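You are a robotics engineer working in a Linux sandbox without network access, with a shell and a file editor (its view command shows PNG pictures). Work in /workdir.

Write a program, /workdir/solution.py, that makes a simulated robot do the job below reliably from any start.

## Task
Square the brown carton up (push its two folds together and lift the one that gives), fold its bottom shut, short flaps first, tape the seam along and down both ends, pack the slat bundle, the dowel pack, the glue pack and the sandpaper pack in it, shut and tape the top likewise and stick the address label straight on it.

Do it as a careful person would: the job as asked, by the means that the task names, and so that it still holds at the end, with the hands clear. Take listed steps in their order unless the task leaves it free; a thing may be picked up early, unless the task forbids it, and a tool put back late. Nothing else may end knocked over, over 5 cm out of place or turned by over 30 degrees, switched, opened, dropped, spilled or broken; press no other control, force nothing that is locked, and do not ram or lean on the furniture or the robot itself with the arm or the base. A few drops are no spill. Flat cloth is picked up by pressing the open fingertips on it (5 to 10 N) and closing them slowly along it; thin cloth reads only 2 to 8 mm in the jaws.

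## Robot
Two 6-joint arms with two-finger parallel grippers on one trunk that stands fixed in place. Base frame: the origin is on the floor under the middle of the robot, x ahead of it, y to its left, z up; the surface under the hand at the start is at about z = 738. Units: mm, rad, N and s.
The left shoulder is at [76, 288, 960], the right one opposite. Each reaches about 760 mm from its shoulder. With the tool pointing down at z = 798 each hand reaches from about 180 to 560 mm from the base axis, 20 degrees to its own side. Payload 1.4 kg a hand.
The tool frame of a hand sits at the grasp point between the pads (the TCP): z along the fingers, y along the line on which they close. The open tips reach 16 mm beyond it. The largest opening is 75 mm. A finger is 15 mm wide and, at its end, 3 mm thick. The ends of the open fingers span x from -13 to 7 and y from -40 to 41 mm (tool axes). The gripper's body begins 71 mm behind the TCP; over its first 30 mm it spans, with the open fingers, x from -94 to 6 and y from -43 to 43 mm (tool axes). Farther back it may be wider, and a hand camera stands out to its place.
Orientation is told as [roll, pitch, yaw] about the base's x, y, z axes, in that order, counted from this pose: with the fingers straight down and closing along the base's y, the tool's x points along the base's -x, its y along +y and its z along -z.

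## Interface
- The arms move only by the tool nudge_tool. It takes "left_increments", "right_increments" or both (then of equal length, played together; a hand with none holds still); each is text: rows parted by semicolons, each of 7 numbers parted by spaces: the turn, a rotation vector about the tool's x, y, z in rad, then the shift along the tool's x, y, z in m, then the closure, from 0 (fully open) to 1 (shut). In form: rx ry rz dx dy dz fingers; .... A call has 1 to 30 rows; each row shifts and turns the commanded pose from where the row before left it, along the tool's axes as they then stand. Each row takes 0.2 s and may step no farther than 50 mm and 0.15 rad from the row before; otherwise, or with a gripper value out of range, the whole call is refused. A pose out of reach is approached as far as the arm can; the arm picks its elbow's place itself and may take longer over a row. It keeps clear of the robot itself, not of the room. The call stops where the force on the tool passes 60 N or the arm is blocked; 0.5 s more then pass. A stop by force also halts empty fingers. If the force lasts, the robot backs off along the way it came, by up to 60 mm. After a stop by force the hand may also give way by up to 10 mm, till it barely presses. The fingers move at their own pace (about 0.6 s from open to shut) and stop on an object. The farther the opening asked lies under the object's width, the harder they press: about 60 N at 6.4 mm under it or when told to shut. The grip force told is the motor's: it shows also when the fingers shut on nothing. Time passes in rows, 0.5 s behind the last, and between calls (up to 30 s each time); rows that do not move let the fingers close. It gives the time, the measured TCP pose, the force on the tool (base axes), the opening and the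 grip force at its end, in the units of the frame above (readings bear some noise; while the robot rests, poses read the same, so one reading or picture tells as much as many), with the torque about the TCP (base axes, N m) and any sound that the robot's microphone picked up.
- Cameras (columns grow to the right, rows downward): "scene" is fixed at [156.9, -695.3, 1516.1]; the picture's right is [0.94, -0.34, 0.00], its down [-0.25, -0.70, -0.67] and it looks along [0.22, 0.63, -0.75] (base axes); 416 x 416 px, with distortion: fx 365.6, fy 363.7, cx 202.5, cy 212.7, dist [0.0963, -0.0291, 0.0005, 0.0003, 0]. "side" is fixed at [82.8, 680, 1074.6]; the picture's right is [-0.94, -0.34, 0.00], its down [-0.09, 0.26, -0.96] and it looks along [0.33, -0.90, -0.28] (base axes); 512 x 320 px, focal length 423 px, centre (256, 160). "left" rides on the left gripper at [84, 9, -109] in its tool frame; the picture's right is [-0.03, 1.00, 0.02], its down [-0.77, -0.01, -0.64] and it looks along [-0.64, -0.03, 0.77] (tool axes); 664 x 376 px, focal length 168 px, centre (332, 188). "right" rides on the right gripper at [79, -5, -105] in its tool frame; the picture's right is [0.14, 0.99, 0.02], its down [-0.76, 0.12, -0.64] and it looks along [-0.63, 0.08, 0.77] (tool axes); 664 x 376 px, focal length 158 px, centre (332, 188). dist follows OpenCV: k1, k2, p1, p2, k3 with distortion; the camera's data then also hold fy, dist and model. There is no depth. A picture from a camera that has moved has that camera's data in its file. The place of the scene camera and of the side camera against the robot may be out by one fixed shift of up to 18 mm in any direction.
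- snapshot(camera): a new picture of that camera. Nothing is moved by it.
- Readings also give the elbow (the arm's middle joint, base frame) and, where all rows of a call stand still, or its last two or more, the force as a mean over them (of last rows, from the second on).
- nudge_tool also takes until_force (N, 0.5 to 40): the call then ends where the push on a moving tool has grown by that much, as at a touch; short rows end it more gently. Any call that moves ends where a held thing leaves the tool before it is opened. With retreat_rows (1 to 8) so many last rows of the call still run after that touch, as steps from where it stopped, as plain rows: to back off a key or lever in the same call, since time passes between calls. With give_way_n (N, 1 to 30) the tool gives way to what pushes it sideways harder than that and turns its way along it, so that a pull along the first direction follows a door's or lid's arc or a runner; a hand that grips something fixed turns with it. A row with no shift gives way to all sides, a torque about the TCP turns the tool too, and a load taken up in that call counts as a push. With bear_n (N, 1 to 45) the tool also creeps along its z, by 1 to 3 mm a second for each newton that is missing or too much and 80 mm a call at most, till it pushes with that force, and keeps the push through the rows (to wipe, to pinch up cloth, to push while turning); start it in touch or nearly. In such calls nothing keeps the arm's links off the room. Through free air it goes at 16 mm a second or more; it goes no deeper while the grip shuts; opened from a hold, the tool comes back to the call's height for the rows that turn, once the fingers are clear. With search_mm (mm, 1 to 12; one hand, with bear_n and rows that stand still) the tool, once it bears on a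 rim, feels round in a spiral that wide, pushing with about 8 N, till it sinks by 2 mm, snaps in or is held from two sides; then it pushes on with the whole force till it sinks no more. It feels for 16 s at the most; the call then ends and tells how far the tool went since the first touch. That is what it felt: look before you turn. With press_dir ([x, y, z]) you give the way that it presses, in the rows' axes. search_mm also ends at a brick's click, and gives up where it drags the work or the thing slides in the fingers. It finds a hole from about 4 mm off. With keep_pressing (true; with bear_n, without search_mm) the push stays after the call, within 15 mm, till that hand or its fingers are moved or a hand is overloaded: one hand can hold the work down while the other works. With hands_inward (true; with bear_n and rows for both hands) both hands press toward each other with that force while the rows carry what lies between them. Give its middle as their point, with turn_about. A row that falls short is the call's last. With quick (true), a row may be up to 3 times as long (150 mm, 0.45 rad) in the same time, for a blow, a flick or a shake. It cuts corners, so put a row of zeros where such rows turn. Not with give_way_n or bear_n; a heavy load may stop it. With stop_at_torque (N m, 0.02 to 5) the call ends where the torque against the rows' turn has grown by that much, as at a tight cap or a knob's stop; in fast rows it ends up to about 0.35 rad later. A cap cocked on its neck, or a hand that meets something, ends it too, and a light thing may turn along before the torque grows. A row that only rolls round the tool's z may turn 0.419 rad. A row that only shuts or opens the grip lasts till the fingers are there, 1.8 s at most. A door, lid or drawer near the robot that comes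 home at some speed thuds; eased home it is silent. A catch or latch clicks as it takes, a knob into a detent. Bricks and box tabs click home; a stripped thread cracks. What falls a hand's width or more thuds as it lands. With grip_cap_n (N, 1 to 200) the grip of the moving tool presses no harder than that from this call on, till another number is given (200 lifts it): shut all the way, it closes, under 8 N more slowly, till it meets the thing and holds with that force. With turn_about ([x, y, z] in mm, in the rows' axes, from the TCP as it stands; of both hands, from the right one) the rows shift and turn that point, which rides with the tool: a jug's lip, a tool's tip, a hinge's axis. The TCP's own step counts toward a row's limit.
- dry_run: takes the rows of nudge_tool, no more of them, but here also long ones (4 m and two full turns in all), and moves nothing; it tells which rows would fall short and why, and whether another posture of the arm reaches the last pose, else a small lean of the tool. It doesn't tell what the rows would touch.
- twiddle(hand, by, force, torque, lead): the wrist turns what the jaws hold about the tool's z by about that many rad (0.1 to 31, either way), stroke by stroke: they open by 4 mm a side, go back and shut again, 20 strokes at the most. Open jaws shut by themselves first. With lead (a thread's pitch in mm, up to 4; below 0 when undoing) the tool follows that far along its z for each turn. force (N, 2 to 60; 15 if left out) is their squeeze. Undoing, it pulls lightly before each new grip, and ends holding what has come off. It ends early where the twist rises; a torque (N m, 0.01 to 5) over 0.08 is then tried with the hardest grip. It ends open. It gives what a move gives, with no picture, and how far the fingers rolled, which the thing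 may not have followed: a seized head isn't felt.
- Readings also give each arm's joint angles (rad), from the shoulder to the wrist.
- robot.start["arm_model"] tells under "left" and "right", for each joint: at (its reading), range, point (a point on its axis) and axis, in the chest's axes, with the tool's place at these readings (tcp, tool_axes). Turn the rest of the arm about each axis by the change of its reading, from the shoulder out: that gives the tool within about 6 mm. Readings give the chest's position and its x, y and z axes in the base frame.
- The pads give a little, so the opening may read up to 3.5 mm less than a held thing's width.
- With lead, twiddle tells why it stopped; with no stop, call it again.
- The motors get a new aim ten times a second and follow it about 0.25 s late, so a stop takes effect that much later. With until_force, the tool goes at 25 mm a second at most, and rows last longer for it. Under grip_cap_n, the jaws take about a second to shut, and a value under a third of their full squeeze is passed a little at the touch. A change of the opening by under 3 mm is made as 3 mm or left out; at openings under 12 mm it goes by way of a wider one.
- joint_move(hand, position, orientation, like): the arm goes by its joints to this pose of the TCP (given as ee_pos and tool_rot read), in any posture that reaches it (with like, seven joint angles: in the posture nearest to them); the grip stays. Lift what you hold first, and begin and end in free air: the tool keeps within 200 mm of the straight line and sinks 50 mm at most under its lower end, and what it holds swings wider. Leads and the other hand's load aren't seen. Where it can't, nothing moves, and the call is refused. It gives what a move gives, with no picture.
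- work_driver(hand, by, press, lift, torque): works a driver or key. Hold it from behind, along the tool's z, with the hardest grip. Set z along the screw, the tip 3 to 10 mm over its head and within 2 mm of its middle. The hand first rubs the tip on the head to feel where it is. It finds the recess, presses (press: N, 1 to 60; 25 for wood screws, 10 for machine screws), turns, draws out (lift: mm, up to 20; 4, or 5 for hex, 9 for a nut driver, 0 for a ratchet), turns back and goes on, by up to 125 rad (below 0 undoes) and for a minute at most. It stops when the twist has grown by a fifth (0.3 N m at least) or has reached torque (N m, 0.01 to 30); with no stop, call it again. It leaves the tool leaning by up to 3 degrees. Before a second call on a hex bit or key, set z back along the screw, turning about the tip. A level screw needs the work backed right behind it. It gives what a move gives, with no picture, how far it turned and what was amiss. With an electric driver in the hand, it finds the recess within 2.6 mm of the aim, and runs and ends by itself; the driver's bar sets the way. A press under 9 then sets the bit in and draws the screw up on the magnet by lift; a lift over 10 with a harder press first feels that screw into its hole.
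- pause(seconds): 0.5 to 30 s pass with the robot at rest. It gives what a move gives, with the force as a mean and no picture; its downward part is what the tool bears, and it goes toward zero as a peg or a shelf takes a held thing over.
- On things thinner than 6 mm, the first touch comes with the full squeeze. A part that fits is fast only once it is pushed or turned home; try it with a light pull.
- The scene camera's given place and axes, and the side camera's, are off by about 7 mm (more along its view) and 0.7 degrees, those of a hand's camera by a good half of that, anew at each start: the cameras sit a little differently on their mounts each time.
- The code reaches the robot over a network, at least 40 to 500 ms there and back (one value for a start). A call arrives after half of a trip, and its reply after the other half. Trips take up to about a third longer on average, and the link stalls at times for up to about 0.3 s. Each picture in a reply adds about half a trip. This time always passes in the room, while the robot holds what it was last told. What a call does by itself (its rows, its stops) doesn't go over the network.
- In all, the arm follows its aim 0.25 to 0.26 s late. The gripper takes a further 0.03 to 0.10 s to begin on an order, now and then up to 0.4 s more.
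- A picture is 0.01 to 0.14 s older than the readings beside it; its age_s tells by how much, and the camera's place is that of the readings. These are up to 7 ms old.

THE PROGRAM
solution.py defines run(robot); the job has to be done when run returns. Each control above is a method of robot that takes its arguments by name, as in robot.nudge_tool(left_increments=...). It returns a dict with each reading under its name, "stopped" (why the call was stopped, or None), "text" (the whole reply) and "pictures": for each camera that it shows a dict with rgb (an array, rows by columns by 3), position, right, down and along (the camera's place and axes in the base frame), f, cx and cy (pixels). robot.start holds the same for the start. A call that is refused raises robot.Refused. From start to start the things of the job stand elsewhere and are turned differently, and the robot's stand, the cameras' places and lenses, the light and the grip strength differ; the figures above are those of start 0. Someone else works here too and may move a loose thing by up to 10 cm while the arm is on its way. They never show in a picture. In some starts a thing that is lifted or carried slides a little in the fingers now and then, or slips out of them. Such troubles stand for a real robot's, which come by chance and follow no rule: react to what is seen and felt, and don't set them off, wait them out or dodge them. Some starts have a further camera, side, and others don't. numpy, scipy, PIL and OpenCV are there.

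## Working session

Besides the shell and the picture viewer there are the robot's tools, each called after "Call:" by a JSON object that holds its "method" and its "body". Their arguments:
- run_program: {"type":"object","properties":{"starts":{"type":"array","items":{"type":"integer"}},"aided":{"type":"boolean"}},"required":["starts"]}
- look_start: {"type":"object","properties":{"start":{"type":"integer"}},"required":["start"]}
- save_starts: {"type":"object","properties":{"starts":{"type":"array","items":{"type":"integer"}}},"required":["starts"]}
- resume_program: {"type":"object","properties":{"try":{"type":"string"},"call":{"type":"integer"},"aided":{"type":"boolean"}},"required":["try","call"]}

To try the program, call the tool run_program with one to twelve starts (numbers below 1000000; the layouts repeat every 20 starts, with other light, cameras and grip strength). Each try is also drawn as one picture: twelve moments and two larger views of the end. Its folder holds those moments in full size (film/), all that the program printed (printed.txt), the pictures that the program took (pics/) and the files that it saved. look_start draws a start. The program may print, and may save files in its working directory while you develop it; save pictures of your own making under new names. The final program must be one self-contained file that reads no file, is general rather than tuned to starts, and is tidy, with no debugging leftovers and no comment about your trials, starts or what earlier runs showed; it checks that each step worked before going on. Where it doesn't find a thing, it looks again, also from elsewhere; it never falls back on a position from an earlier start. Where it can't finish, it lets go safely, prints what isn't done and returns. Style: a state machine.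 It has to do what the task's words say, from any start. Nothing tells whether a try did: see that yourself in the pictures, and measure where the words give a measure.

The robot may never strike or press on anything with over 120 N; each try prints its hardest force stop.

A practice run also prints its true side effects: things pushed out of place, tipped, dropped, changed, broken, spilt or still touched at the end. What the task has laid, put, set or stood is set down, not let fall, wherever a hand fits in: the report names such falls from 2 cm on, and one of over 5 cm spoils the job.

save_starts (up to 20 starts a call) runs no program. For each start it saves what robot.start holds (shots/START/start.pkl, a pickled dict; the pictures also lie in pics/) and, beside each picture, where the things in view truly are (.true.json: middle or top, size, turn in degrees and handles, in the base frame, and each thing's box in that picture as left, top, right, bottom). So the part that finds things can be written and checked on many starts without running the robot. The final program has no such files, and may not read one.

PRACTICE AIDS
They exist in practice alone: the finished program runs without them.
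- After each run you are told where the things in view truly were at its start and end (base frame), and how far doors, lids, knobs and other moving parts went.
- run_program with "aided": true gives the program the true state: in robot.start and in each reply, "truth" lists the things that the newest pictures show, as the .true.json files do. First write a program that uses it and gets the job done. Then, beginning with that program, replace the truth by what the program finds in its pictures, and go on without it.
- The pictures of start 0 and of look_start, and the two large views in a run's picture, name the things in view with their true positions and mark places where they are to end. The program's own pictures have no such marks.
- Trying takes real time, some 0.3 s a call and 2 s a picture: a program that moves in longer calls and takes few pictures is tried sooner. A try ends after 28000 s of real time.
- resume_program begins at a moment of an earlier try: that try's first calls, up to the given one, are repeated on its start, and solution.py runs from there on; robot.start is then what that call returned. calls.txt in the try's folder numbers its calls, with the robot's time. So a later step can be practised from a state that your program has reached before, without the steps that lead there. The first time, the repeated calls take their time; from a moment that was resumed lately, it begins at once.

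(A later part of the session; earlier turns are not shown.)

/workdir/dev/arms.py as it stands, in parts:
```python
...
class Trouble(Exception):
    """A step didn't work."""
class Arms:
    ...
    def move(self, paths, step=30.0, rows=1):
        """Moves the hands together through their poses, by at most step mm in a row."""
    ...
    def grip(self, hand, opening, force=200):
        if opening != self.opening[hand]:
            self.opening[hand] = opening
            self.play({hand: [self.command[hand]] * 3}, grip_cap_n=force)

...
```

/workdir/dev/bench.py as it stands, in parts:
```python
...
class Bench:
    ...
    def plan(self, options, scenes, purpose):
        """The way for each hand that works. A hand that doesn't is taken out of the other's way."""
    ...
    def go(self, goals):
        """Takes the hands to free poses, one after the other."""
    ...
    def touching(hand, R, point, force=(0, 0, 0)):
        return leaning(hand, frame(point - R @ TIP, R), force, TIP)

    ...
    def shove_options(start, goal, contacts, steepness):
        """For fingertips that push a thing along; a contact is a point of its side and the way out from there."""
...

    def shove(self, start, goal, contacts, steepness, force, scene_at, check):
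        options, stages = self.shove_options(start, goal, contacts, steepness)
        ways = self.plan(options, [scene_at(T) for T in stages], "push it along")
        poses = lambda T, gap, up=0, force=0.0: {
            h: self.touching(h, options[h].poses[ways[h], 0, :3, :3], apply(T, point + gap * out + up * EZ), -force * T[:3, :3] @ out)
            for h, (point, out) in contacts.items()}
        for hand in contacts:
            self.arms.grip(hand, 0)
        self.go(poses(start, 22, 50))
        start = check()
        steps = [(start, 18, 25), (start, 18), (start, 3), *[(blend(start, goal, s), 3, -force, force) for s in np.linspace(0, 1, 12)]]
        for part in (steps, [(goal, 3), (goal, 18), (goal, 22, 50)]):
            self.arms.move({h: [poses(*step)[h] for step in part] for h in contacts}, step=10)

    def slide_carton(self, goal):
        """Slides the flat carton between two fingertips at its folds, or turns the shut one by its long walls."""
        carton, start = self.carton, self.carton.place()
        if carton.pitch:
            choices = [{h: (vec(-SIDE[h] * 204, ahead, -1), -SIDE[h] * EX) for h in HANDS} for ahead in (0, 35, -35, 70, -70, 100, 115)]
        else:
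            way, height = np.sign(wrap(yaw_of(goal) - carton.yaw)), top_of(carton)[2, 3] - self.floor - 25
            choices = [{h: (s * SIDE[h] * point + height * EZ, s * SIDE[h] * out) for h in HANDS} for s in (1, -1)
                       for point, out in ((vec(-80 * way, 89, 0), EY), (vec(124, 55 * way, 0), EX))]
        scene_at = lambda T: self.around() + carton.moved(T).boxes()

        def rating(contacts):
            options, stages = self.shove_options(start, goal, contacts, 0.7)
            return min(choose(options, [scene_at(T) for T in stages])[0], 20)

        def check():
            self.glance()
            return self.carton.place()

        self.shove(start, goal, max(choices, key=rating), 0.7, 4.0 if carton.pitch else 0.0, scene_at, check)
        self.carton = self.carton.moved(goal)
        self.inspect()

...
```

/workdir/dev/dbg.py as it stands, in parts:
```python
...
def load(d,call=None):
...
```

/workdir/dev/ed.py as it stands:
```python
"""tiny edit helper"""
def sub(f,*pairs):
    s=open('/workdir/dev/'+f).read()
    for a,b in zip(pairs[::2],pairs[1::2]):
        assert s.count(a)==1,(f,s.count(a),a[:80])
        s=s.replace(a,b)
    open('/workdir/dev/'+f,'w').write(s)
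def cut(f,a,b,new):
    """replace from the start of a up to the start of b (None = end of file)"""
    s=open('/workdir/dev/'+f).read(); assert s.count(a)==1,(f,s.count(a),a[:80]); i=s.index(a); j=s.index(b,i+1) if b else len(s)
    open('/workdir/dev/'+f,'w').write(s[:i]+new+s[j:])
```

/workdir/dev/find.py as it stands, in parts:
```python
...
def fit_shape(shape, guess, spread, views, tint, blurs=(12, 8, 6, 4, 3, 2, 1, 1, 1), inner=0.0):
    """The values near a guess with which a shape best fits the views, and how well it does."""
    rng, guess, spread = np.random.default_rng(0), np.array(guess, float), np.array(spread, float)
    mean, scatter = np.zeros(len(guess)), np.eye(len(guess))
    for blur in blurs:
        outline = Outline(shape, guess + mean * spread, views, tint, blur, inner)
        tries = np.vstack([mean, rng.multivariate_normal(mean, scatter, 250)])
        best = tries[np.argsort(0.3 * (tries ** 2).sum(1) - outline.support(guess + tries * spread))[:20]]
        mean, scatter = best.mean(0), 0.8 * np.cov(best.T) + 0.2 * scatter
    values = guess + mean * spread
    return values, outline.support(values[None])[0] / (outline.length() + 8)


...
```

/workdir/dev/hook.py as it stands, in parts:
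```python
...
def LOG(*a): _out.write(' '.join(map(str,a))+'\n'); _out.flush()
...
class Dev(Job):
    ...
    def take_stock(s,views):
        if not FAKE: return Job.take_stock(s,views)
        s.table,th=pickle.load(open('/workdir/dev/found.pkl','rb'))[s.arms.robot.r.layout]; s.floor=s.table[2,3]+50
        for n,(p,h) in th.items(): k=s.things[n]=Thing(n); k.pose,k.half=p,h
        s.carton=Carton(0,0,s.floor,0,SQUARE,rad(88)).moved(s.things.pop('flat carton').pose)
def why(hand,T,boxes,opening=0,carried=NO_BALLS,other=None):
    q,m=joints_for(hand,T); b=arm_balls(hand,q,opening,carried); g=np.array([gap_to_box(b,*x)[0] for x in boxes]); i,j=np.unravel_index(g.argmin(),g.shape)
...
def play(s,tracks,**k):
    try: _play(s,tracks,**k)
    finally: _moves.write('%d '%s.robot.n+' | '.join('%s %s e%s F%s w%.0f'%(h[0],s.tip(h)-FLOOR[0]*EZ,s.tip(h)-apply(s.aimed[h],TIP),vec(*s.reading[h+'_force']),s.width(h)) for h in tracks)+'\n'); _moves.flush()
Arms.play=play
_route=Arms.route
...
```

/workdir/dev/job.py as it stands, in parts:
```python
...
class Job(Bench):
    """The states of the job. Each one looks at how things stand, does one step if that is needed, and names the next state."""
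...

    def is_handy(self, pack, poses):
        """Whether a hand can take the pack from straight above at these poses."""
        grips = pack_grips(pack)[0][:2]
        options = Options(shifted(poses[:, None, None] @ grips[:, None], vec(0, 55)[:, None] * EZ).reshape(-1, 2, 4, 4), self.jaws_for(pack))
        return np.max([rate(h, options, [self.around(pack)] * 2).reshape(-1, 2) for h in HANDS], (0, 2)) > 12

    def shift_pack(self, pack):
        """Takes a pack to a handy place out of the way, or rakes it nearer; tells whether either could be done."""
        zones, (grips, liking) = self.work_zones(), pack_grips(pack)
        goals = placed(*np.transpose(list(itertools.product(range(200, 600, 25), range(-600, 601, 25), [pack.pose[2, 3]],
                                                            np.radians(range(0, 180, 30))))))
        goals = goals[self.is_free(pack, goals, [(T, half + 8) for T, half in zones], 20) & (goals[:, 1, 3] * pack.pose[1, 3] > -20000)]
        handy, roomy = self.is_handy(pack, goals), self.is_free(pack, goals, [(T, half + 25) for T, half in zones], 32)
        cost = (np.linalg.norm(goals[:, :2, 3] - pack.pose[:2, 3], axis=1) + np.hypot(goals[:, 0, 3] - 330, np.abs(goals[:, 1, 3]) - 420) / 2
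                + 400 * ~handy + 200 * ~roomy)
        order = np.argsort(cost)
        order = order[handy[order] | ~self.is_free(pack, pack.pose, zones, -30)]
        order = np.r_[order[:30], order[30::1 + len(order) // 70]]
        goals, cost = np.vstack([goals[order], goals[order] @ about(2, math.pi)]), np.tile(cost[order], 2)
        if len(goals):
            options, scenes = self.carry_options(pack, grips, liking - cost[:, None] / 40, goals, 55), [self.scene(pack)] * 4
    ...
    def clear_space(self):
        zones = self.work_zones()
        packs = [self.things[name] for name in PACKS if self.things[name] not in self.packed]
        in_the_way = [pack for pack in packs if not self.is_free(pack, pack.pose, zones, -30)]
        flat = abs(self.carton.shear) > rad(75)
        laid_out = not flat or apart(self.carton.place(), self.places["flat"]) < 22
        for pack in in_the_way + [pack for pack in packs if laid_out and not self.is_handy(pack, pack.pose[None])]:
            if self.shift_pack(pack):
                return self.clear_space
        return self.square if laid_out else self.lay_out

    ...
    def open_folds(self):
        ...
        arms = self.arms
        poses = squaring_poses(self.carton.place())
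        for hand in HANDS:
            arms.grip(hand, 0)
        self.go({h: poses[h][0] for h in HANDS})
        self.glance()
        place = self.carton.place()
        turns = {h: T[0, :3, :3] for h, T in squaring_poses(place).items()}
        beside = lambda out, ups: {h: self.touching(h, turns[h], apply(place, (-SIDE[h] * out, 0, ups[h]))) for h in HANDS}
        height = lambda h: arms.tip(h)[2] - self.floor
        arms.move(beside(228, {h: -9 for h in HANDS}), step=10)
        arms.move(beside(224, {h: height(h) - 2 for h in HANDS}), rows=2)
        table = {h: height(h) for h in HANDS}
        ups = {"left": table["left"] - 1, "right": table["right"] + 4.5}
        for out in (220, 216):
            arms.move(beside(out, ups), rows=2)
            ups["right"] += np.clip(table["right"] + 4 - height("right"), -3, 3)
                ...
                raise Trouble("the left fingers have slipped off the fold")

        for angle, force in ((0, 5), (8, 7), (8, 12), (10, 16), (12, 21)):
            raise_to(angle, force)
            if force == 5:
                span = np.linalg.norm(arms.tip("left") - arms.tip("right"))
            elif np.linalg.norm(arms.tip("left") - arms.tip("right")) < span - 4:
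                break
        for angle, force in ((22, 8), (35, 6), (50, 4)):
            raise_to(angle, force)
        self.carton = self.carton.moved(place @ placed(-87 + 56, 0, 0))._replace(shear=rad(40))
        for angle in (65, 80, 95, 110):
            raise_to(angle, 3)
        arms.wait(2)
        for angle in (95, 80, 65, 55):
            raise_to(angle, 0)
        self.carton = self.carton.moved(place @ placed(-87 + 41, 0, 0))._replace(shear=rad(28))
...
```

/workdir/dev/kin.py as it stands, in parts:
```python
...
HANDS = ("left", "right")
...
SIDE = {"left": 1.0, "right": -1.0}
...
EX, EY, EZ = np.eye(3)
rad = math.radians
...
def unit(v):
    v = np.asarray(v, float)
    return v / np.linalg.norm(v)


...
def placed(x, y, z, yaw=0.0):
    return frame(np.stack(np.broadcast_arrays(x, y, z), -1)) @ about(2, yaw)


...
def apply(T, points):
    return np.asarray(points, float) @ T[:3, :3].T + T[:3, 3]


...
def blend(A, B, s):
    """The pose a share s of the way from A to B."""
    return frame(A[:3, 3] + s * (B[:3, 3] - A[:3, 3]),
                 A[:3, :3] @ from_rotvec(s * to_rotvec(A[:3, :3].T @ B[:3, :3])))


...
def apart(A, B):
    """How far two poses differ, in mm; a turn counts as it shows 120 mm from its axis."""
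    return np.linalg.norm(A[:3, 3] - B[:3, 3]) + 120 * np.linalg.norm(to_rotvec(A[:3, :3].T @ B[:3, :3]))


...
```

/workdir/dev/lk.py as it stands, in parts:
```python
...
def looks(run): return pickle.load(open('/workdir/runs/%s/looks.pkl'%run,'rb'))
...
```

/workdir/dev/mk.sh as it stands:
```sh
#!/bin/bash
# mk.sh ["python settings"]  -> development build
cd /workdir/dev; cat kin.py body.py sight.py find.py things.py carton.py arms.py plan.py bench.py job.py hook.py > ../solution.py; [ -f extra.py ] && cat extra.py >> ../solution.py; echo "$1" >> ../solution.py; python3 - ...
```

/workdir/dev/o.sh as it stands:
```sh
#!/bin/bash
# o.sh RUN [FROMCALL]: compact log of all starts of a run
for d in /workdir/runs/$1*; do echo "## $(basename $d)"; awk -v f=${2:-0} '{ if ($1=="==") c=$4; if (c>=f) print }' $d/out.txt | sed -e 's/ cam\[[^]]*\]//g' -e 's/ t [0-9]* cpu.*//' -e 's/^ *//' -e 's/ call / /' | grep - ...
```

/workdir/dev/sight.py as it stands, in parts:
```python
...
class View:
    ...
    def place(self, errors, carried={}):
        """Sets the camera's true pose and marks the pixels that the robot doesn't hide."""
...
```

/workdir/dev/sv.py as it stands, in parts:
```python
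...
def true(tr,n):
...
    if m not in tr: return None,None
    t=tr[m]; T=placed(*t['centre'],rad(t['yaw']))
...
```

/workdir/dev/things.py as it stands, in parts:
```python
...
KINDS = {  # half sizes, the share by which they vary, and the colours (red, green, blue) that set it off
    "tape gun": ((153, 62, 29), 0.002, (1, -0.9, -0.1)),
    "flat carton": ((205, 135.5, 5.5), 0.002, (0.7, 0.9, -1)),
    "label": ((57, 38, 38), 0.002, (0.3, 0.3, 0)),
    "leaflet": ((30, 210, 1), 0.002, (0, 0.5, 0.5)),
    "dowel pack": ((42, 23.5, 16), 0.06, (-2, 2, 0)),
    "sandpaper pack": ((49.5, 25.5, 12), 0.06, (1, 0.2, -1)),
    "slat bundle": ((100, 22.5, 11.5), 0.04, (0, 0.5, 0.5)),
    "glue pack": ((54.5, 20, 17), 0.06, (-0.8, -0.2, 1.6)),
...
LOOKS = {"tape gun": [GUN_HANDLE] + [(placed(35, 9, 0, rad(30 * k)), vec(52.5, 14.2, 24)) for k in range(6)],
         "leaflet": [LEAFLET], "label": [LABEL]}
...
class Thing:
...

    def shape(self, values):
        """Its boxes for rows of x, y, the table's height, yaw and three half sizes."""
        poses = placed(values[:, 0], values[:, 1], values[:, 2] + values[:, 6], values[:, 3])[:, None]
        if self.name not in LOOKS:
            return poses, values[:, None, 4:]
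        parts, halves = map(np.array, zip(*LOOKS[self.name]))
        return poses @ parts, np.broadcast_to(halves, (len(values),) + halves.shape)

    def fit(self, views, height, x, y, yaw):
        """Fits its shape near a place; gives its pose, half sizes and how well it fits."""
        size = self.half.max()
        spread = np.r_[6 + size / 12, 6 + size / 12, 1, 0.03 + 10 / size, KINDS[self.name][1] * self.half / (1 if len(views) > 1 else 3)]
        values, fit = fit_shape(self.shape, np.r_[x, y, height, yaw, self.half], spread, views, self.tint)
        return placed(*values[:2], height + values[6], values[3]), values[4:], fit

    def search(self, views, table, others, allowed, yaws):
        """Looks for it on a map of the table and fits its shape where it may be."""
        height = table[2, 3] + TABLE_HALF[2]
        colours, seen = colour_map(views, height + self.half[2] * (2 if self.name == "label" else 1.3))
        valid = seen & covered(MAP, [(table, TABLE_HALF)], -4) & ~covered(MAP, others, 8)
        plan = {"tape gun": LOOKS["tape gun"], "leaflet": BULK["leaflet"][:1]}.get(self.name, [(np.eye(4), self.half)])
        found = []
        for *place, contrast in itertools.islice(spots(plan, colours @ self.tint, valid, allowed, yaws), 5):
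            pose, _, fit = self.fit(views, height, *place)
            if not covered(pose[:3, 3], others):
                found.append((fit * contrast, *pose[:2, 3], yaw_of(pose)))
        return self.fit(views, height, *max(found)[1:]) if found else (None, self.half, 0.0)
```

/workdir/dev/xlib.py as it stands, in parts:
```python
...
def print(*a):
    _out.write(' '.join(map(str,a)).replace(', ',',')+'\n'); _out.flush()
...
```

View /workdir/pics/z.png

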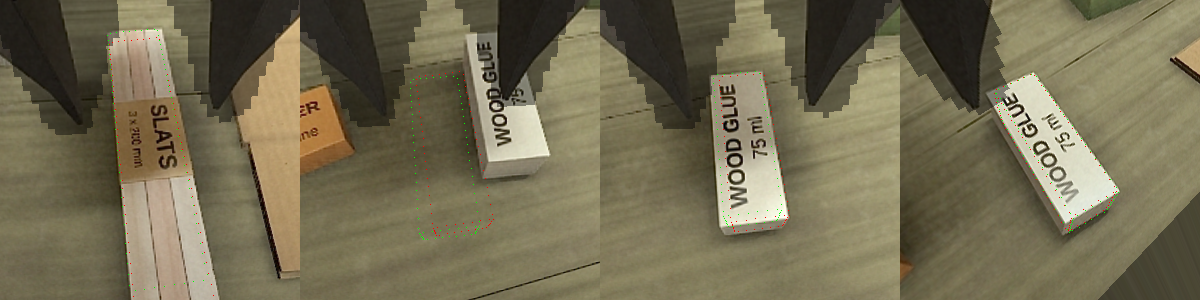

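```bash
cd /workdir/dev; python3 - <<'E'
import json,glob,pickle,numpy as np
F=pickle.load(open('found.pkl','rb'))
N={"dowel pack": (42, 23.5, 16),"sandpaper pack": (49.5, 25.5, 12),"slat bundle": (100, 22.5, 11.5),"glue pack": (54.5, 20, 17)}
for n in N:
    T=[];E=[]
    for i in range(20):
        t=[x for f in glob.glob(f'/workdir/shots/{i}/pics/*.true.json') for x in (lambda j:j if isinstance(j,list) else j['things'])(json.load(open(f))) if x['name']==n]
        if t: T.append(np.array(t[0]['size'])/2/N[n]); E.append(F[i][1][n][1]/N[n])
    T=np.array(T);E=np.array(E); print(n,'true',np.round(T[:,0],2).tolist(),'nonuniform',np.round(np.abs(T-T[:,:1]).max(0),2),'est err',np.round((E-T).mean(0),2),np.round((E-T).std(0),2))
E
```

```text
dowel pack true [1.0, 1.04, 1.0, 0.99, 1.06, 0.94, 1.05, 0.99, 0.99, 1.1, 1.05, 0.98, 1.05, 1.01, 0.98, 1.06, 0.96, 1.01, 1.05, 0.98] nonuniform [0.   0.02 0.03] est err [-0.01 -0.01  0.02] [0.01 0.02 0.04]
sandpaper pack true [1.0, 1.04, 1.0, 0.98, 1.06, 0.94, 1.04, 0.99, 0.98, 1.09, 1.04, 0.98, 1.04, 1.01, 0.97, 1.06, 0.96, 1.01, 1.04, 0.98] nonuniform [0.   0.02 0.02] est err [-0.01 -0.01  0.01] [0.01 0.02 0.04]
slat bundle true [1.0, 1.0, 1.0, 1.0, 1.0, 1.0, 1.0, 1.0, 1.0, 1.0, 1.0, 1.0, 1.0, 1.0, 1.0, 1.0, 1.0, 1.0, 1.0, 1.0] nonuniform [0. 0. 0.] est err [-0.01 -0.04  0.  ] [0.02 0.04 0.03]
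glue pack true [1.0, 1.04, 1.0, 0.98, 1.06, 0.94, 1.04, 0.99, 0.98, 1.09, 1.04, 0.97, 1.04, 1.01, 0.97, 1.06, 0.95, 1.01, 1.04, 0.97] nonuniform [0.   0.02 0.02] est err [-0.03 -0.04  0.  ] [0.03 0.03 0.05]
```

```bash
cd /workdir/dev; python3 - <<'E'
from ed import *
cut('things.py','    def shape(self, values):','    def search(','''    def shape(self, values):
        """Its boxes for rows of x, y, the table's height, yaw and scale."""
        poses = placed(values[:, 0], values[:, 1], values[:, 2] + values[:, 4] * self.half[2], values[:, 3])[:, None]
        if self.name not in LOOKS:
            return poses, values[:, None, 4:] * self.half
        parts, halves = map(np.array, zip(*LOOKS[self.name]))
        return poses @ parts, np.broadcast_to(halves, (len(values),) + halves.shape)

    def fit(self, views, height, x, y, yaw):
        """Fits its shape near a place, and at first sight its size too; gives its pose, half sizes and how well it fits."""
        size = self.half.max()
        spread = 6 + size / 12, 6 + size / 12, 1.5, 0.03 + 10 / size, 0 if self.clarity else KINDS[self.name][1]
        (x, y, _, yaw, scale), fit = fit_shape(self.shape, (x, y, height, yaw, 1), spread, views, self.tint)
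        return placed(x, y, height + scale * self.half[2], yaw), scale * self.half, fit

''')
sub('things.py','(153, 62, 29), 0.002','(153, 62, 29), 0','(205, 135.5, 5.5), 0.002','(205, 135.5, 5.5), 0','(57, 38, 38), 0.002','(57, 38, 38), 0','(30, 210, 1), 0.002','(30, 210, 1), 0','(100, 22.5, 11.5), 0.04','(100, 22.5, 11.5), 0.01')
sub('job.py','def is_handy(self, pack, poses):','def is_handy(self, pack, poses, rating=10):','for h in HANDS], (0, 2)) > 12','for h in HANDS], (0, 2)) > rating',
 'self.is_handy(pack, goals), self','self.is_handy(pack, goals, 22), self','self.places["flat"]) < 22','self.places["flat"]) < 28')
cut('bench.py','    def shove(self','    def slide_carton','''    def feel_table(self, poses):
        """Lowers the fingertips to the table; poses gives each hand's pose at a height. Tells the heights at which they touch."""
        heights = {h: -7.0 for h in HANDS}
        for _ in range(2):
            self.arms.move({h: poses(h, heights[h] - 2) for h in HANDS}, step=10, rows=2)
            heights = {h: self.arms.tip(h)[2] - self.floor for h in HANDS}
        if max(heights.values()) > 14:
            raise Trouble("the fingers have come down on something")
        return heights

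    def shove(self, start, goal, contacts, steepness, clamp, scene_at, check):
        """Pushes a thing along with fingertips. With a clamping force they go right down to the table."""
        options, stages = self.shove_options(start, goal, contacts, steepness)
        ways = self.plan(options, [scene_at(T) for T in stages], "push it along")

        def pose(hand, T, gap, up=0.0, force=0.0):
            point, out = contacts[hand]
            tip = apply(T, point + gap * out + (up + table[hand]) * EZ)
            return self.touching(hand, options[hand].poses[ways[hand], 0, :3, :3], tip, -force * T[:3, :3] @ out)

        table = {h: 0.0 for h in HANDS}
        for hand in contacts:
            self.arms.grip(hand, 0)
        self.go({h: pose(h, start, 22, 50) for h in contacts})
        start = check()
        self.arms.move({h: pose(h, start, 18, 25) for h in contacts}, step=10)
        if clamp:
            table = self.feel_table(lambda h, up: pose(h, start, 18, up))
        way = [blend(start, goal, s) for s in np.linspace(0, 1 + 8 / apart(start, goal), 12)]
        for steps in ([(start, 18), (start, 3), *[(T, 3, 0, clamp) for T in way]], [(goal, 3), (goal, 18), (goal, 22, 50)]):
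            self.arms.move({h: [pose(h, *step) for step in steps] for h in contacts}, step=10)

''')
sub('bench.py','204, ahead, -1)','204, ahead, 0.5)')
cut('job.py','        beside = lambda out, ups:','        for angle, force in ((22, 8)','''        beside = lambda h, out, up: self.touching(h, turns[h], apply(place, (-SIDE[h] * out, 0, up)))
        table = self.feel_table(lambda h, up: beside(h, 226, up))
        arms.move({h: [beside(h, out, table[h] + up) for out in (220, 197)] for h, up in zip(HANDS, (-2, 5))}, step=5)
        left, right = (arms.tip(h) for h in HANDS)
        span = lambda: (arms.tip("right") - arms.tip("left")) @ place[:3, 0]
        flat_span, pivot = span(), right - 172 * place[:3, 0] - left

        def raise_to(angle, force):
            hinge = pivot + left + place[:3, 0] * ((arms.tip("left") - left) @ place[:3, 0])
            tip = hinge + 172 * place[:3, :3] @ (math.cos(rad(angle)), 0, math.sin(rad(angle)))
            arms.move({"right": self.touching("right", turns["right"], tip, force * unit(left - tip))}, step=7)
            if np.linalg.norm(arms.tip("left") - left) > 30 or arms.tip("left")[2] > left[2] + 6:
                raise Trouble("the left fingers have slipped off the fold")

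        for angle, force in ((0, 5), (8, 7), (8, 12), (9, 16), (10, 20), (11, 24), (12, 28)):
            raise_to(angle, force)
            if span() < flat_span - 9:
                break
''')
sub('hook.py',"for h in tracks)+'\\n')","for h in HANDS if h in tracks or np.linalg.norm(s.reading[h+'_force'])>4)+'\\n')")
E
./mk.sh "STOP=('fold_short',0); TROUBLES=3"; python3 fake.py 15 0 1 2; python3 f1.py 2>&1 | tail -12
```

```text
15 == fold_short call 109 t 0 cpu 4 lim 0 STOP fold_short
0 == fold_short call 110 t 0 cpu 4 lim 0 STOP fold_short
1 == fold_short call 98 t 0 cpu 4 lim 0 STOP fold_short
2 == fold_short call 129 t 0 cpu 6 lim 0 STOP fold_short
tape gun 20 med [0.2 0.3 0.1 0.  0.  0. ] sd [2.4 2.1 0.7 0.  0.  0. ] c/fit [0.32 0.32] [0.26 0.26]
flat carton 20 med [ 1.7 -1.6  0.6  0.   0.   0. ] sd [3.5 1.6 0.5 0.  0.  0. ] c/fit [0.23 0.23] [0.13 0.13]
label 20 med [-1.8 -0.9 -0.1  0.   0.   0. ] sd [2.1 2.2 0.6 0.  0.  0. ] c/fit [0.51 0.51] [0.37 0.37]
leaflet 12 med [ 0.7 -2.3 -0.   0.   0.   0. ] sd [3.4 3.2 0.3 0.  0.  0. ] c/fit [0.37 0.37] [0.28 0.28]
dowel pack 20 med [ 0.8 -0.2 -0.3 -0.2 -0.8  0.1] sd [2.2 1.6 0.5 1.  0.6 0.4] c/fit [0.4 0.4] [0.28 0.28]
sandpaper pack 20 med [-0.3 -0.4 -0.3 -1.  -1.2  0. ] sd [1.6 2.4 0.4 1.2 0.8 0.3] c/fit [0.44 0.44] [0.35 0.35]
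    bad 19 [-831. -773.  -36.    0.    0.    1.] [0.09 0.09]
slat bundle 20 med [-0.5  0.   0.1 -2.9 -0.6 -0.3] sd [2.4 3.  0.5 2.4 0.5 0.3] c/fit [0.3 0.3] [0.23 0.23]
    bad 10 [-69. 190.  19.  -5.  -1.  -1.] [0.23 0.23]
glue pack 20 med [ 0.  -0.3 -0.2 -3.4 -1.  -0.9] sd [2.3 1.2 0.6 2.1 0.7 0.7] c/fit [0.35 0.35] [0.25 0.25]
    bad 10 [ -10. -187.  -20.  -17.   -6.   -5.] [0.22 0.22]
    bad 19 [ 11.  13.  -0. -22.  -8.  -7.] [0.42 0.42]
```

```bash
cd /workdir/dev; cat f1.py sv.py; python3 - <<'E'
import pickle,numpy as np
L=pickle.load(open('lay.pkl','rb'))
for i in (10,19): print({k:(v['centre'][:2],v.get('yaw')) if isinstance(v,dict) else v for k,v in L[i].items() if 'pack' in k or 'slat' in k})
E
```

```text
from sv import *
from multiprocessing import Pool
cv2.setNumThreads(1)
C=pickle.load(open('cal.pkl','rb'))
def f(i):
    V,tr=load(i); e,z=C[i]; V=[v.place(e) for v in V]; others=[]; o={}; t=time.time(); table=find_table(V,z); L=apply(inverse(table),MAP); th={}
    for n in KINDS:
        k=th[n]=Thing(n); yaws=yaw_of(table)+np.radians({'tape gun':range(-90,91,10),'flat carton':range(-132,-47,6),'label':range(-40,41,10),'leaflet':range(-21,22,3)}.get(n,range(0,180,12)))
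        k.pose,k.half,q=k.search(V,table,others,{'leaflet':L[...,0]>50,'label':L[...,1]<50}.get(n,True),yaws); others+=k.boxes(); T,size=true(tr,n)
        if T is not None: o[n]=np.r_[(inverse(T)@k.pose)[:2,3],np.degrees(wrap(yaw_of(k.pose)-yaw_of(T),math.pi)),(2*k.half-size)*(n in PACKS),q,q]
    return o,time.time()-t,table,{n:(k.pose,k.half) for n,k in th.items()}
R=Pool(2).map(f,range(20),1); print('time',R[0][1]); np.set_printoptions(precision=2); pickle.dump([r[2:] for r in R],open('found.pkl','wb'))
print([(round(np.degrees(yaw_of(r[2]))),round(r[2][:3,3]@r[2][:3,0]-372)) for r in R])
for n in KINDS:
    I=[i for i in range(20) if n in R[i][0]]; A=np.array([R[i][0][n] for i in I]); m=np.median(A,0); bad=(np.abs(A)[:,:3]>(12,12,6)).any(1); bad[np.abs(A[:,:2]).sum(1).argmin()]=False
    print(n,len(A),'med',m[:6].round(1),'sd',A[~bad].std(0)[:6].round(1),'c/fit',m[6:],A[~bad].min(0)[6:])
    for i,a in list(zip(np.array(I)[bad],A[bad]))[:6]: print('    bad',i,a[:6].round(),a[6:])
"""survey data loader"""
import pickle,sys,time,glob,os
DEBUG=lambda *a:None
exec(''.join(open('/workdir/dev/%s.py'%n).read() for n in('kin','body','sight','find','things') ))
np.set_printoptions(precision=1,suppress=True,linewidth=200)
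def load(i):
    D,tr=pickle.load(open(glob.glob('/workdir/runs/04[89]_start%d/survey.pkl'%i)[0],'rb')); V=[]
    for d in D: v=View.__new__(View); v.__dict__.update(d); v.image=np.log(np.float32(v.rgb)+8); v.joints={h:q-JOINT_FLEX*weight_torques(MIDDLE_POSTURE) for h,q in v.joints.items()}; V.append(v)
    import json
    for f in glob.glob('/workdir/shots/%d/pics/*.true.json'%i):
        for t in json.load(open(f))['things']: tr.setdefault(t['name'],t)
    return V,tr
def crop(v,c,r,sets=(),n=330):
    """view v re-centred on c; sets = [(poses,halves,colour)]"""
    c=np.asarray(c,float); eye=v.pose[:3,3]; R=aim(c-eye,EZ); g=np.linspace(-r,r,n); X,Y=np.meshgrid(g,g); px=v.project(c+X[...,None]*R[:,1]-Y[...,None]*R[:,0])
    im=np.ascontiguousarray(np.uint8(255*(np.clip(np.exp(v.colours(px))-8,0,255)/255*(.5+.5*v.shows(px))[...,None])**.8))
    for poses,halves,col in sets:
        b,_,u=edge_points(halves,r/25); P=np.einsum('nab,nb->na',poses[b,:3,:3],halves[b]*u)+poses[b,:3,3]; P=P[first_hit(eye,P-eye,poses,halves)>.998]
        d=(P-eye)@R; d=d[d[:,2]>1]; d=d[:,:2]/d[:,2:]*np.linalg.norm(c-eye)/r*(n-1)/2
        for a,bb in d:
            y,x=int(round((n-1)/2-a)),int(round((n-1)/2+bb))
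            if 0<=y<n and 0<=x<n: im[y:y+2,x:x+1]=col
    return im
def sheet(ims,cols=4):
    ims=list(ims)
    while len(ims)%cols: ims.append(ims[0]*0)
    cv2.imwrite('/workdir/pics/z.png',np.vstack([np.hstack(ims[k:k+cols]) for k in range(0,len(ims),cols)])[...,::-1])
def best_views(V,c,r,k=2):
    P=c+np.random.randn(50,3)*r*(.5,.5,.1)
    return sorted(V,key=lambda v:np.linalg.norm(v.pose[:3,3]-c)-600*v.shows(v.project(P)).mean())[:k]
def true(tr,n):
    m={'tape gun':'red tape gun','flat carton':'brown carton','label':'address label','leaflet':'carton leaflet'}.get(n,n)
    if m not in tr: return None,None
    t=tr[m]; T=placed(*t['centre'],rad(t['yaw']))
    return T@{'flat carton':placed(85,0,3.5),'label':placed(0,0,-38,rad(90)),'leaflet':placed(0,-66,-131,rad(90))}.get(n,np.eye(4)),np.array(t['size'])
{'slat bundle': ([471.0, 188.0], -24.0), 'dowel pack': ([700.0, 215.0], -110.0), 'glue pack': ([446.0, 395.0], -4.0), 'sandpaper pack': ([502.0, 303.0], -26.0)}
{'slat bundle': ([285.0, 339.0], -148.0), 'dowel pack': ([636.0, 142.0], 73.0), 'glue pack': ([547.0, 465.0], -42.0), 'sandpaper pack': ([363.0, 555.0], 48.0)}
```

```bash
cd /workdir/dev; python3 - <<'E'
from ed import *
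sub('find.py','tries = np.vstack([mean, rng.multivariate_normal(mean, scatter, 250)])','tries = np.vstack([mean, rng.multivariate_normal(mean, scatter, 250)]).clip(-3, 3)')
s=open('things.py').read().replace('0.06, (','0.04, ('); open('things.py','w').write(s)
sub('hook.py','''        if not FAKE: return Job.take_stock(s,views)
''','''        if not FAKE:
            try: Job.take_stock(s,views)
            finally: Dev.looks.append(dict(call=s.arms.robot.n,who='survey',truth=dict(s.arms.robot.truth),floor=s.floor,table=s.table,views=[dict(v.__dict__,image=cv2.imencode('.png',np.uint8(np.exp(v.image)-7.5))[1],free=np.packbits(v.free)) for v in views]))
            T=s.arms.robot.truth; LOG('   found',*['%s %.0f/%.2f'%(n[:4],np.linalg.norm(t.pose[:2,3]-T[k]['centre'][:2]),t.clarity) for n,t in s.things.items() for k in [{'tape gun':'red tape gun','label':'address label'}.get(n,n)] if k in T],'floor err %.1f'%(s.floor+11.5-T['slat bundle']['centre'][2]) if T else ''); return
''')
E
./mk.sh "STOP=('fold_short',0); TROUBLES=3"; python3 f1.py 2>&1 | tail -7
```

```text
dowel pack 20 med [ 0.8 -0.2 -0.2 -0.2 -0.7  0.2] sd [2.2 1.6 0.6 0.9 0.6 0.4] c/fit [0.4 0.4] [0.28 0.28]
sandpaper pack 20 med [-0.3 -0.5 -0.3 -1.  -1.2  0. ] sd [1.6 2.4 0.5 1.2 0.8 0.3] c/fit [0.44 0.44] [0.34 0.34]
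    bad 19 [-829. -774.  -36.    3.    1.    1.] [0.09 0.09]
slat bundle 20 med [-0.5 -0.   0.1 -2.9 -0.7 -0.3] sd [2.3 3.  0.5 2.1 0.5 0.2] c/fit [0.3 0.3] [0.23 0.23]
    bad 10 [-69. 190.  19.  -4.  -1.  -0.] [0.22 0.22]
glue pack 20 med [-0.4 -0.3 -0.1 -3.3 -0.8 -0.7] sd [2.2 1.6 0.6 2.1 0.7 0.7] c/fit [0.35 0.35] [0.24 0.24]
    bad 10 [  -8. -189.  -20.  -11.   -3.   -3.] [0.23 0.23]
```

Call:
{"method": "run_program", "body": {"starts": [20,21,22], "aided": true}}

```text
start 20: the program ran to its end; ended at 548 s after 237 calls; force stops 0; side effects: none; picture: runs/056_start20/film.png
truly, at the start (base frame, mm): brown carton middle [326.0, -129.0, 740.0], turned -94.0 degrees; slat bundle middle [342.0, 55.0, 750.0], turned -11.0 degrees; brown carton inside top [281.0, -125.0, 827.0], turned -94.0 degrees; dowel pack middle [316.0, 240.0, 754.0], turned -93.0 degrees; glue pack middle [571.0, -87.0, 755.0], turned 47.0 degrees; sandpaper pack middle [569.0, 123.0, 750.0], turned 93.0 degrees; address label middle [509.0, -488.0, 814.0], turned -94.0 degrees; brown carton back wall middle [313.0, -298.0, 750.0], turned to 178.0 degrees (shut 90.0, open 0.0); brown carton left bottom flap middle [239.0, -87.0, 747.0], turned to 0.0 degrees (shut 90.0, open 0.0); brown carton back bottom flap middle [219.0, -291.0, 750.0], turned to 0.0 degrees (shut 90.0, open 0.0); brown carton left wall middle [328.0, -94.0, 747.0], turned to 2.0 degrees (shut 90.0, open 0.0); brown carton back top flap middle [407.0, -305.0, 750.0], turned to 0.0 degrees (shut 90.0, open 0.0); brown carton front bottom flap middle [232.0, -122.0, 740.0], turned to 0.0 degrees (shut 90.0, open 0.0); brown carton left top flap middle [418.0, -100.0, 747.0], turned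 to 0.0 degrees (shut 90.0, open 0.0); brown carton front top flap middle [419.0, -136.0, 740.0], turned to 0.0 degrees (shut 90.0, open 0.0); red tape gun middle [303.0, -563.0, 767.0], turned -38.0 degrees
truly, at the end (base frame, mm): brown carton middle [250.0, 15.0, 875.0], turned -81.0 degrees; slat bundle middle [328.0, 374.0, 750.0], turned 0.0 degrees; brown carton inside top [336.0, 29.0, 920.0], turned -81.0 degrees; dowel pack middle [461.0, 331.0, 754.0], turned -98.0 degrees; glue pack middle [571.0, -87.0, 755.0], turned 47.0 degrees; sandpaper pack middle [550.0, 202.0, 750.0], turned 90.0 degrees; address label middle [509.0, -488.0, 814.0], turned -94.0 degrees; brown carton left bottom flap middle [317.0, 125.0, 965.0], turned to -0.0 degrees (shut 90.0, open 0.0); brown carton left wall middle [317.0, 125.0, 875.0], turned to 73.6 degrees (shut 90.0, open 0.0); brown carton right bottom flap middle [356.0, -115.0, 965.0], turned to -0.0 degrees (shut 90.0, open 0.0); brown carton left top flap middle [317.0, 126.0, 785.0], turned to -0.9 degrees (shut 90.0, open 0.0); brown carton front bottom flap middle [250.0, 15.0, 969.0], turned to -0.3 degrees (shut 90.0, open 0.0); brown carton back bottom flap middle [425.0, -4.0, 969.0], turned to -3.3 degrees (shut 90.0, open 0.0); brown carton right wall middle [356.0, -115.0, 875.0], turned to 73.6 degrees (shut 90.0, open 0.0); brown carton back wall middle [423.0, -5.0, 875.0], turned to 106.4 degrees (shut 90.0, open 0.0); brown carton front top flap middle [251.0, 15.0, 781.0], turned to 0.9 degrees (shut 90.0, open 0.0)
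truly, parts that move: brown carton back wall turns from 90 (shut) to 0 (open) degrees: 178 at the start, 45 to 178 on the way, 106.4 at the end; brown carton left bottom flap turns from 90 (shut) to 0 (open) degrees: 0 at the start, 0 to 0 on the way, -0 at the end; brown carton back bottom flap turns from 90 (shut) to 0 (open) degrees: 0 at the start, -16.7 to 0.5 on the way, -3.3 at the end; brown carton left wall turns from 90 (shut) to 0 (open) degrees: 2 at the start, 2 to 135 on the way, 73.6 at the end; brown carton back top flap turns from 90 (shut) to 0 (open) degrees: 0 at the start, -0.4 to 1.1 on the way, 1.1 at the end; brown carton front bottom flap turns from 90 (shut) to 0 (open) degrees: 0 at the start, -0.3 to 1 on the way, -0.3 at the end; brown carton left top flap turns from 90 (shut) to 0 (open) degrees: 0 at the start, -0.9 to 2.6 on the way, -0.9 at the end; brown carton front top flap turns from 90 (shut) to 0 (open) degrees: 0 at the start, 0 to 1.5 on the way, 0.9 at the end

start 21: the program ran to its end; ended at 363 s after 192 calls; force stops 0; side effects: carton back bottom is still touched; carton does not stay where it was left; picture: runs/056_start21/film.png
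truly, at the start (base frame, mm): brown carton middle [365.0, 106.0, 750.0], turned -54.0 degrees; slat bundle middle [406.0, 437.0, 760.0], turned -125.0 degrees; brown carton inside top [329.0, 80.0, 836.0], turned -54.0 degrees; dowel pack middle [254.0, 376.0, 764.0], turned 35.0 degrees; glue pack middle [581.0, 242.0, 765.0], turned -59.0 degrees; sandpaper pack middle [598.0, 100.0, 760.0], turned 136.0 degrees; address label middle [758.0, -226.0, 823.0], turned -83.0 degrees; brown carton front bottom flap middle [289.0, 51.0, 750.0], turned to 0.0 degrees (shut 90.0, open 0.0); brown carton left bottom flap middle [272.0, 81.0, 757.0], turned to 0.0 degrees (shut 90.0, open 0.0); brown carton back bottom flap middle [390.0, -86.0, 760.0], turned to 0.0 degrees (shut 90.0, open 0.0); brown carton left wall middle [344.0, 135.0, 757.0], turned to 2.0 degrees (shut 90.0, open 0.0); brown carton right bottom flap middle [413.0, -112.0, 753.0], turned to -0.0 degrees (shut 90.0, open 0.0); brown carton back wall middle [465.0, -31.0, 760.0], turned to 178.0 degrees (shut 90.0, open 0.0); brown carton right wall middle [486.0, -59.0, 753.0], turned to 2.0 degrees (shut 90.0, open 0.0); brown carton left top flap middle [417.0, 188.0, 757.0], turned to 0.0 degrees (shut 90.0, open 0.0); brown carton front top flap middle [441.0, 162.0, 750.0], turned to 0.0 degrees (shut 90.0, open 0.0)
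truly, at the end (base frame, mm): brown carton middle [359.0, 261.0, 782.0], turned -88.0 degrees; slat bundle middle [403.0, 490.0, 760.0], turned -138.0 degrees; brown carton inside top [309.0, 240.0, 863.0], turned -88.0 degrees; dowel pack middle [245.0, 425.0, 764.0], turned 10.0 degrees; glue pack middle [542.0, 462.0, 765.0], turned -59.0 degrees; sandpaper pack middle [507.0, 378.0, 760.0], turned 116.0 degrees; address label middle [758.0, -226.0, 823.0], turned -83.0 degrees; brown carton back bottom flap middle [253.0, 273.0, 945.0], turned to 3.8 degrees (shut 90.0, open 0.0); brown carton back wall middle [346.0, 274.0, 954.0], turned to 71.7 degrees (shut 90.0, open 0.0); brown carton right bottom flap middle [267.0, 147.0, 833.0], turned to -1.0 degrees (shut 90.0, open 0.0); brown carton left wall middle [349.0, 386.0, 897.0], turned to 108.3 degrees (shut 90.0, open 0.0); brown carton front bottom flap middle [265.0, 259.0, 778.0], turned to 3.8 degrees (shut 90.0, open 0.0); brown carton left bottom flap middle [259.0, 384.0, 890.0], turned to 0.1 degrees (shut 90.0, open 0.0); brown carton left top flap middle [438.0, 386.0, 903.0], turned to 1.1 degrees (shut 90.0, open 0.0); brown carton right wall middle [357.0, 149.0, 840.0], turned to 108.3 degrees (shut 90.0, open 0.0); brown carton back top flap middle [440.0, 275.0, 961.0], turned to 0.4 degrees (shut 90.0, open 0.0)
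truly, parts that move: brown carton front bottom flap turns from 90 (shut) to 0 (open) degrees: 0 at the start, 0 to 4 on the way, 3.8 at the end; brown carton left bottom flap turns from 90 (shut) to 0 (open) degrees: 0 at the start, 0 to 1.1 on the way, 0.1 at the end; brown carton back bottom flap turns from 90 (shut) to 0 (open) degrees: 0 at the start, 0 to 6.9 on the way, 3.8 at the end; brown carton left wall turns from 90 (shut) to 0 (open) degrees: 2 at the start, 2 to 135 on the way, 108.3 at the end; brown carton right bottom flap turns from 90 (shut) to 0 (open) degrees: -0 at the start, -1 to 0.1 on the way, -1 at the end; brown carton back wall turns from 90 (shut) to 0 (open) degrees: 178 at the start, 45 to 178 on the way, 71.7 at the end; brown carton right wall turns from 90 (shut) to 0 (open) degrees: 2 at the start, 2 to 135 on the way, 108.3 at the end; brown carton left top flap turns from 90 (shut) to 0 (open) degrees: 0 at the start, 0 to 1.3 on the way, 1.1 at the end

start 22: the program ran to its end; ended at 314 s after 177 calls; force stops 0; side effects: none; picture: runs/056_start22/film.png
truly, at the start (base frame, mm): brown carton middle [310.0, -5.0, 750.0], turned -101.0 degrees; slat bundle middle [300.0, 189.0, 760.0], turned 173.0 degrees; brown carton inside top [267.0, 4.0, 837.0], turned -101.0 degrees; dowel pack middle [563.0, 44.0, 764.0], turned 70.0 degrees; glue pack middle [467.0, 284.0, 765.0], turned -17.0 degrees; sandpaper pack middle [375.0, 353.0, 760.0], turned -146.0 degrees; address label middle [450.0, -384.0, 824.0], turned -101.0 degrees; brown carton back wall middle [278.0, -172.0, 760.0], turned to 178.0 degrees (shut 90.0, open 0.0); brown carton back top flap middle [370.0, -190.0, 760.0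], turned to 0.0 degrees (shut 90.0, open 0.0); brown carton front top flap middle [402.0, -23.0, 750.0], turned to 0.0 degrees (shut 90.0, open 0.0); brown carton left wall middle [317.0, 29.0, 757.0], turned to 2.0 degrees (shut 90.0, open 0.0); brown carton left top flap middle [405.0, 12.0, 757.0], turned to 0.0 degrees (shut 90.0, open 0.0); brown carton back bottom flap middle [185.0, -154.0, 760.0], turned to 0.0 degrees (shut 90.0, open 0.0); brown carton front bottom flap middle [218.0, 13.0, 750.0], turned to 0.0 degrees (shut 90.0, open 0.0); brown carton left bottom flap middle [229.0, 47.0, 757.0], turned to 0.0 degrees (shut 90.0, open 0.0); label feeder middle [475.0, -389.0, 786.0], turned -101.0 degrees
truly, at the end (base frame, mm): brown carton middle [387.0, 172.0, 750.0], turned -82.0 degrees; slat bundle middle [378.0, 450.0, 760.0], turned -180.0 degrees; brown carton inside top [343.0, 166.0, 837.0], turned -82.0 degrees; dowel pack middle [377.0, 525.0, 764.0], turned 0.0 degrees; glue pack middle [251.0, 350.0, 765.0], turned 90.0 degrees; sandpaper pack middle [550.0, 377.0, 760.0], turned 90.0 degrees; address label middle [450.0, -384.0, 824.0], turned -101.0 degrees; brown carton left wall middle [382.0, 207.0, 757.0], turned to 2.0 degrees (shut 90.0, open 0.0); brown carton left top flap middle [472.0, 218.0, 757.0], turned to 0.3 degrees (shut 90.0, open 0.0); brown carton front top flap middle [480.0, 184.0, 750.0], turned to 0.0 degrees (shut 90.0, open 0.0); brown carton left bottom flap middle [293.0, 195.0, 757.0], turned to 0.3 degrees (shut 90.0, open 0.0); brown carton right bottom flap middle [325.0, -43.0, 753.0], turned to 0.2 degrees (shut 90.0, open 0.0); brown carton back bottom flap middle [316.0, -9.0, 760.0], turned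 to -0.1 degrees (shut 90.0, open 0.0); brown carton front bottom flap middle [294.0, 159.0, 750.0], turned to 0.0 degrees (shut 90.0, open 0.0); brown carton right wall middle [414.0, -32.0, 753.0], turned to 2.0 degrees (shut 90.0, open 0.0); brown carton back wall middle [409.0, 3.0, 760.0], turned to 178.0 degrees (shut 90.0, open 0.0)
truly, parts that move: brown carton back wall turns from 90 (shut) to 0 (open) degrees: 178 at the start, 176.8 to 178 on the way, 178 at the end; brown carton back top flap turns from 90 (shut) to 0 (open) degrees: 0 at the start, -0.5 to 0.3 on the way, 0.2 at the end; brown carton front top flap turns from 90 (shut) to 0 (open) degrees: 0 at the start, 0 to 0.3 on the way, 0 at the end; brown carton left wall turns from 90 (shut) to 0 (open) degrees: 2 at the start, 2 to 3.2 on the way, 2 at the end; brown carton left top flap turns from 90 (shut) to 0 (open) degrees: 0 at the start, 0 to 0.4 on the way, 0.3 at the end; brown carton back bottom flap turns from 90 (shut) to 0 (open) degrees: 0 at the start, -0.1 to 0.5 on the way, -0.1 at the end; brown carton front bottom flap turns from 90 (shut) to 0 (open) degrees: 0 at the start, 0 to 0 on the way, 0 at the end; brown carton left bottom flap turns from 90 (shut) to 0 (open) degrees: 0 at the start, 0 to 0.3 on the way, 0.3 at the end
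```

```bash
cd /workdir; dev/o.sh 056 | grep -v -e 'plan move the.*[ek] [0-9]' -e 'see .* True .* d[0-9] '
```

```text
## 056_start20
== survey 0
TROUBLE 32 survey the leaflet isn't found 0 ['take_stock', 'take_stock', 'find_all']
== survey 32
TROUBLE 64 survey the leaflet isn't found 0 ['take_stock', 'take_stock', 'find_all']
== survey 64
found tape 2/0.36 labe 1/0.58 dowe 2/0.42 sand 2/0.50 slat 3/0.20 glue 616/0.21 floor err -2.8
== choose_places 96
floor 735.7 C(318 -213 y-93 p90 s88|0 0 0 0) flat(320 -20 y-90) work(340 0 y-80)
== lay_out 120
120 plan push it along 29 l az0 tilt0 r az0 tilt0
125 glance C(319 -214 y-94 p90 s88|0 0 0 0) [0] 
134 inspect C(320 -16 y-90 p90 s88|0 -0 0 0) [0] 
== square 147
152 glance C(320 -16 y-90 p90 s88|-0 -0 0 0) [] 
179 inspect C(323 12 y-90 p90 s41|-0 0 0 0) [3] 
183 glance C(323 12 y-90 p90 s41|-0 0 0 0) [] 
194 inspect C(316 103 y-92 p90 s16|-0 0 0 0) [3] 
== square 194
198 glance C(316 103 y-92 p90 s16|-0 0 0 0) [3] 
209 inspect C(325 155 y-94 p90 s-3|-0 0 -0 0) [3] 
== square 209
== stand_up 209
209 plan move the carton 18 r az59 tilt76
214 glance C(325 155 y-94 p90 s-3|-0 0 -0 0) [] 
224 inspect C(362 22 y-98 p0 s17|-0 -3 -0 1) [] 
== stand_up 224
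224 plan move the carton 29 r az84 tilt30
228 glance C(362 22 y-98 p0 s17|-0 -3 -0 1) [] 
237 inspect C(337 5 y-81 p0 s16|-0 -3 -0 -0) [] 
== stand_up 237
== fold_short 237
STOP fold_short
## 056_start21
== survey 0
found tape 3/0.32 labe 2/0.47 dowe 3/0.38 sand 2/0.40 slat 4/0.37 glue 7/0.29 floor err -6.0
== choose_places 32
floor 742.5 C(413 39 y-53 p90 s88|0 0 0 0) flat(400 20 y-85) work(370 0 y-65)
== lay_out 44
44 plan push it along 29 l az0 tilt0 r az72 tilt10
50 glance C(415 38 y-54 p90 s88|-0 0 0 0) [3] 
59 inspect C(393 22 y-85 p90 s88|-0 0 0 0) [] 
62 see glue  1 True (593 231 y120) d11 err [12 -11 -1] fit 0.26/0.29
== square 71
76 glance C(393 23 y-85 p90 s88|-0 0 0 0) [3] 
102 inspect C(377 38 y-84 p90 s88|0 0 0 0) [] 
TROUBLE 102 square the carton hasn't opened 51 ['open_folds']
peek 103 C(377 38 y-84 p90 s88|0 0 0 0)  [409 240 130] [349 -150 199]
109 inspect C(377 38 y-84 p90 s88|0 0 0 0) [] 
== square 109
113 glance C(377 39 y-84 p90 s88|0 0 0 0) [] 
139 inspect C(369 68 y-84 p90 s40|0 0 0 0) [3] 
143 glance C(369 68 y-84 p90 s40|0 0 0 0) [] 
154 inspect C(351 186 y-83 p90 s39|0 0 0 0) [] 
== square 154
158 glance C(351 186 y-83 p90 s39|0 0 0 0) [3] 
169 inspect C(341 263 y-82 p90 s-2|0 0 1 0) [3] 
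== square 169
== stand_up 169
169 plan move the carton 21 r az85 tilt83
174 glance C(341 263 y-82 p90 s-2|0 0 1 0) [] 
TROUBLE 176 stand_up the flap isn't between the fingers 21 ['pinch']
peek 177 C(348 264 y-84 p90 s-13|-0 7 0 4) TILT 11  [399 396 224] [222 230 184]
185 inspect C(346 267 y-84 p90 s-2|-0 2 0 0) [3] TILT 6 
== stand_up 185
185 plan move the carton 20 r az82 tilt83
189 glance C(346 266 y-85 p90 s-2|-0 2 0 3) [] TILT 6 
TROUBLE 191 stand_up the flap isn't between the fingers 20 ['pinch']
peek 192 C(353 267 y-88 p90 s-18|-1 4 0 4) TILT 14  [360 438 282] [226 240 190]
## 056_start22
== survey 0
found tape 2/0.26 labe 2/0.42 dowe 3/0.47 sand 1/0.50 slat 1/0.32 glue 2/0.44 floor err -1.2
== choose_places 32
floor 747.3 C(290 -93 y-101 p90 s88|0 0 0 0) flat(400 60 y-85) work(370 0 y-65)
>> 62 stopped in row 5 (left hand): the held thing left the tool; the commanded pose is now the measured one
TROUBLE 62 clear_space the move ended early: stopped in row 5 (left hand): the held thing left the tool; the commanded pose is now the measured one 55 ['shift_pack', 'pic
peek 63 C(294 -89 y-101 p90 s88|0 0 0 0)  [468 283 64] [201 -255 141]
71 inspect C(294 -89 y-101 p90 s88|0 0 0 0) [0] 
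== lay_out 95
95 plan push it along 29 l az0 tilt0 r az144 tilt10
100 glance C(294 -88 y-101 p90 s88|-0 0 0 0) [] 
110 inspect C(399 58 y-84 p90 s88|-0 0 0 0) [3, 1] 
== square 110
114 glance C(399 59 y-84 p90 s88|-0 0 0 0) [] 
140 inspect C(391 75 y-85 p90 s88|-0 0 0 0) [] 
TROUBLE 140 square the carton hasn't opened 29 ['open_folds']
peek 141 C(391 75 y-85 p90 s88|-0 0 0 0)  [414 274 132] [357 -119 196]
147 inspect C(391 75 y-85 p90 s88|-0 0 0 0) [] 
== square 147
151 glance C(391 75 y-85 p90 s88|-0 0 0 0) [1] 
>> 166 the right forearm leant on something, up to 6 N
176 inspect C(398 87 y-83 p90 s88|0 -0 0 0) [] 
TROUBLE 176 square the carton hasn't opened 29 ['open_folds']
peek 177 C(398 87 y-83 p90 s88|0 -0 0 0)  [406 290 131] [349 -103 196]
```

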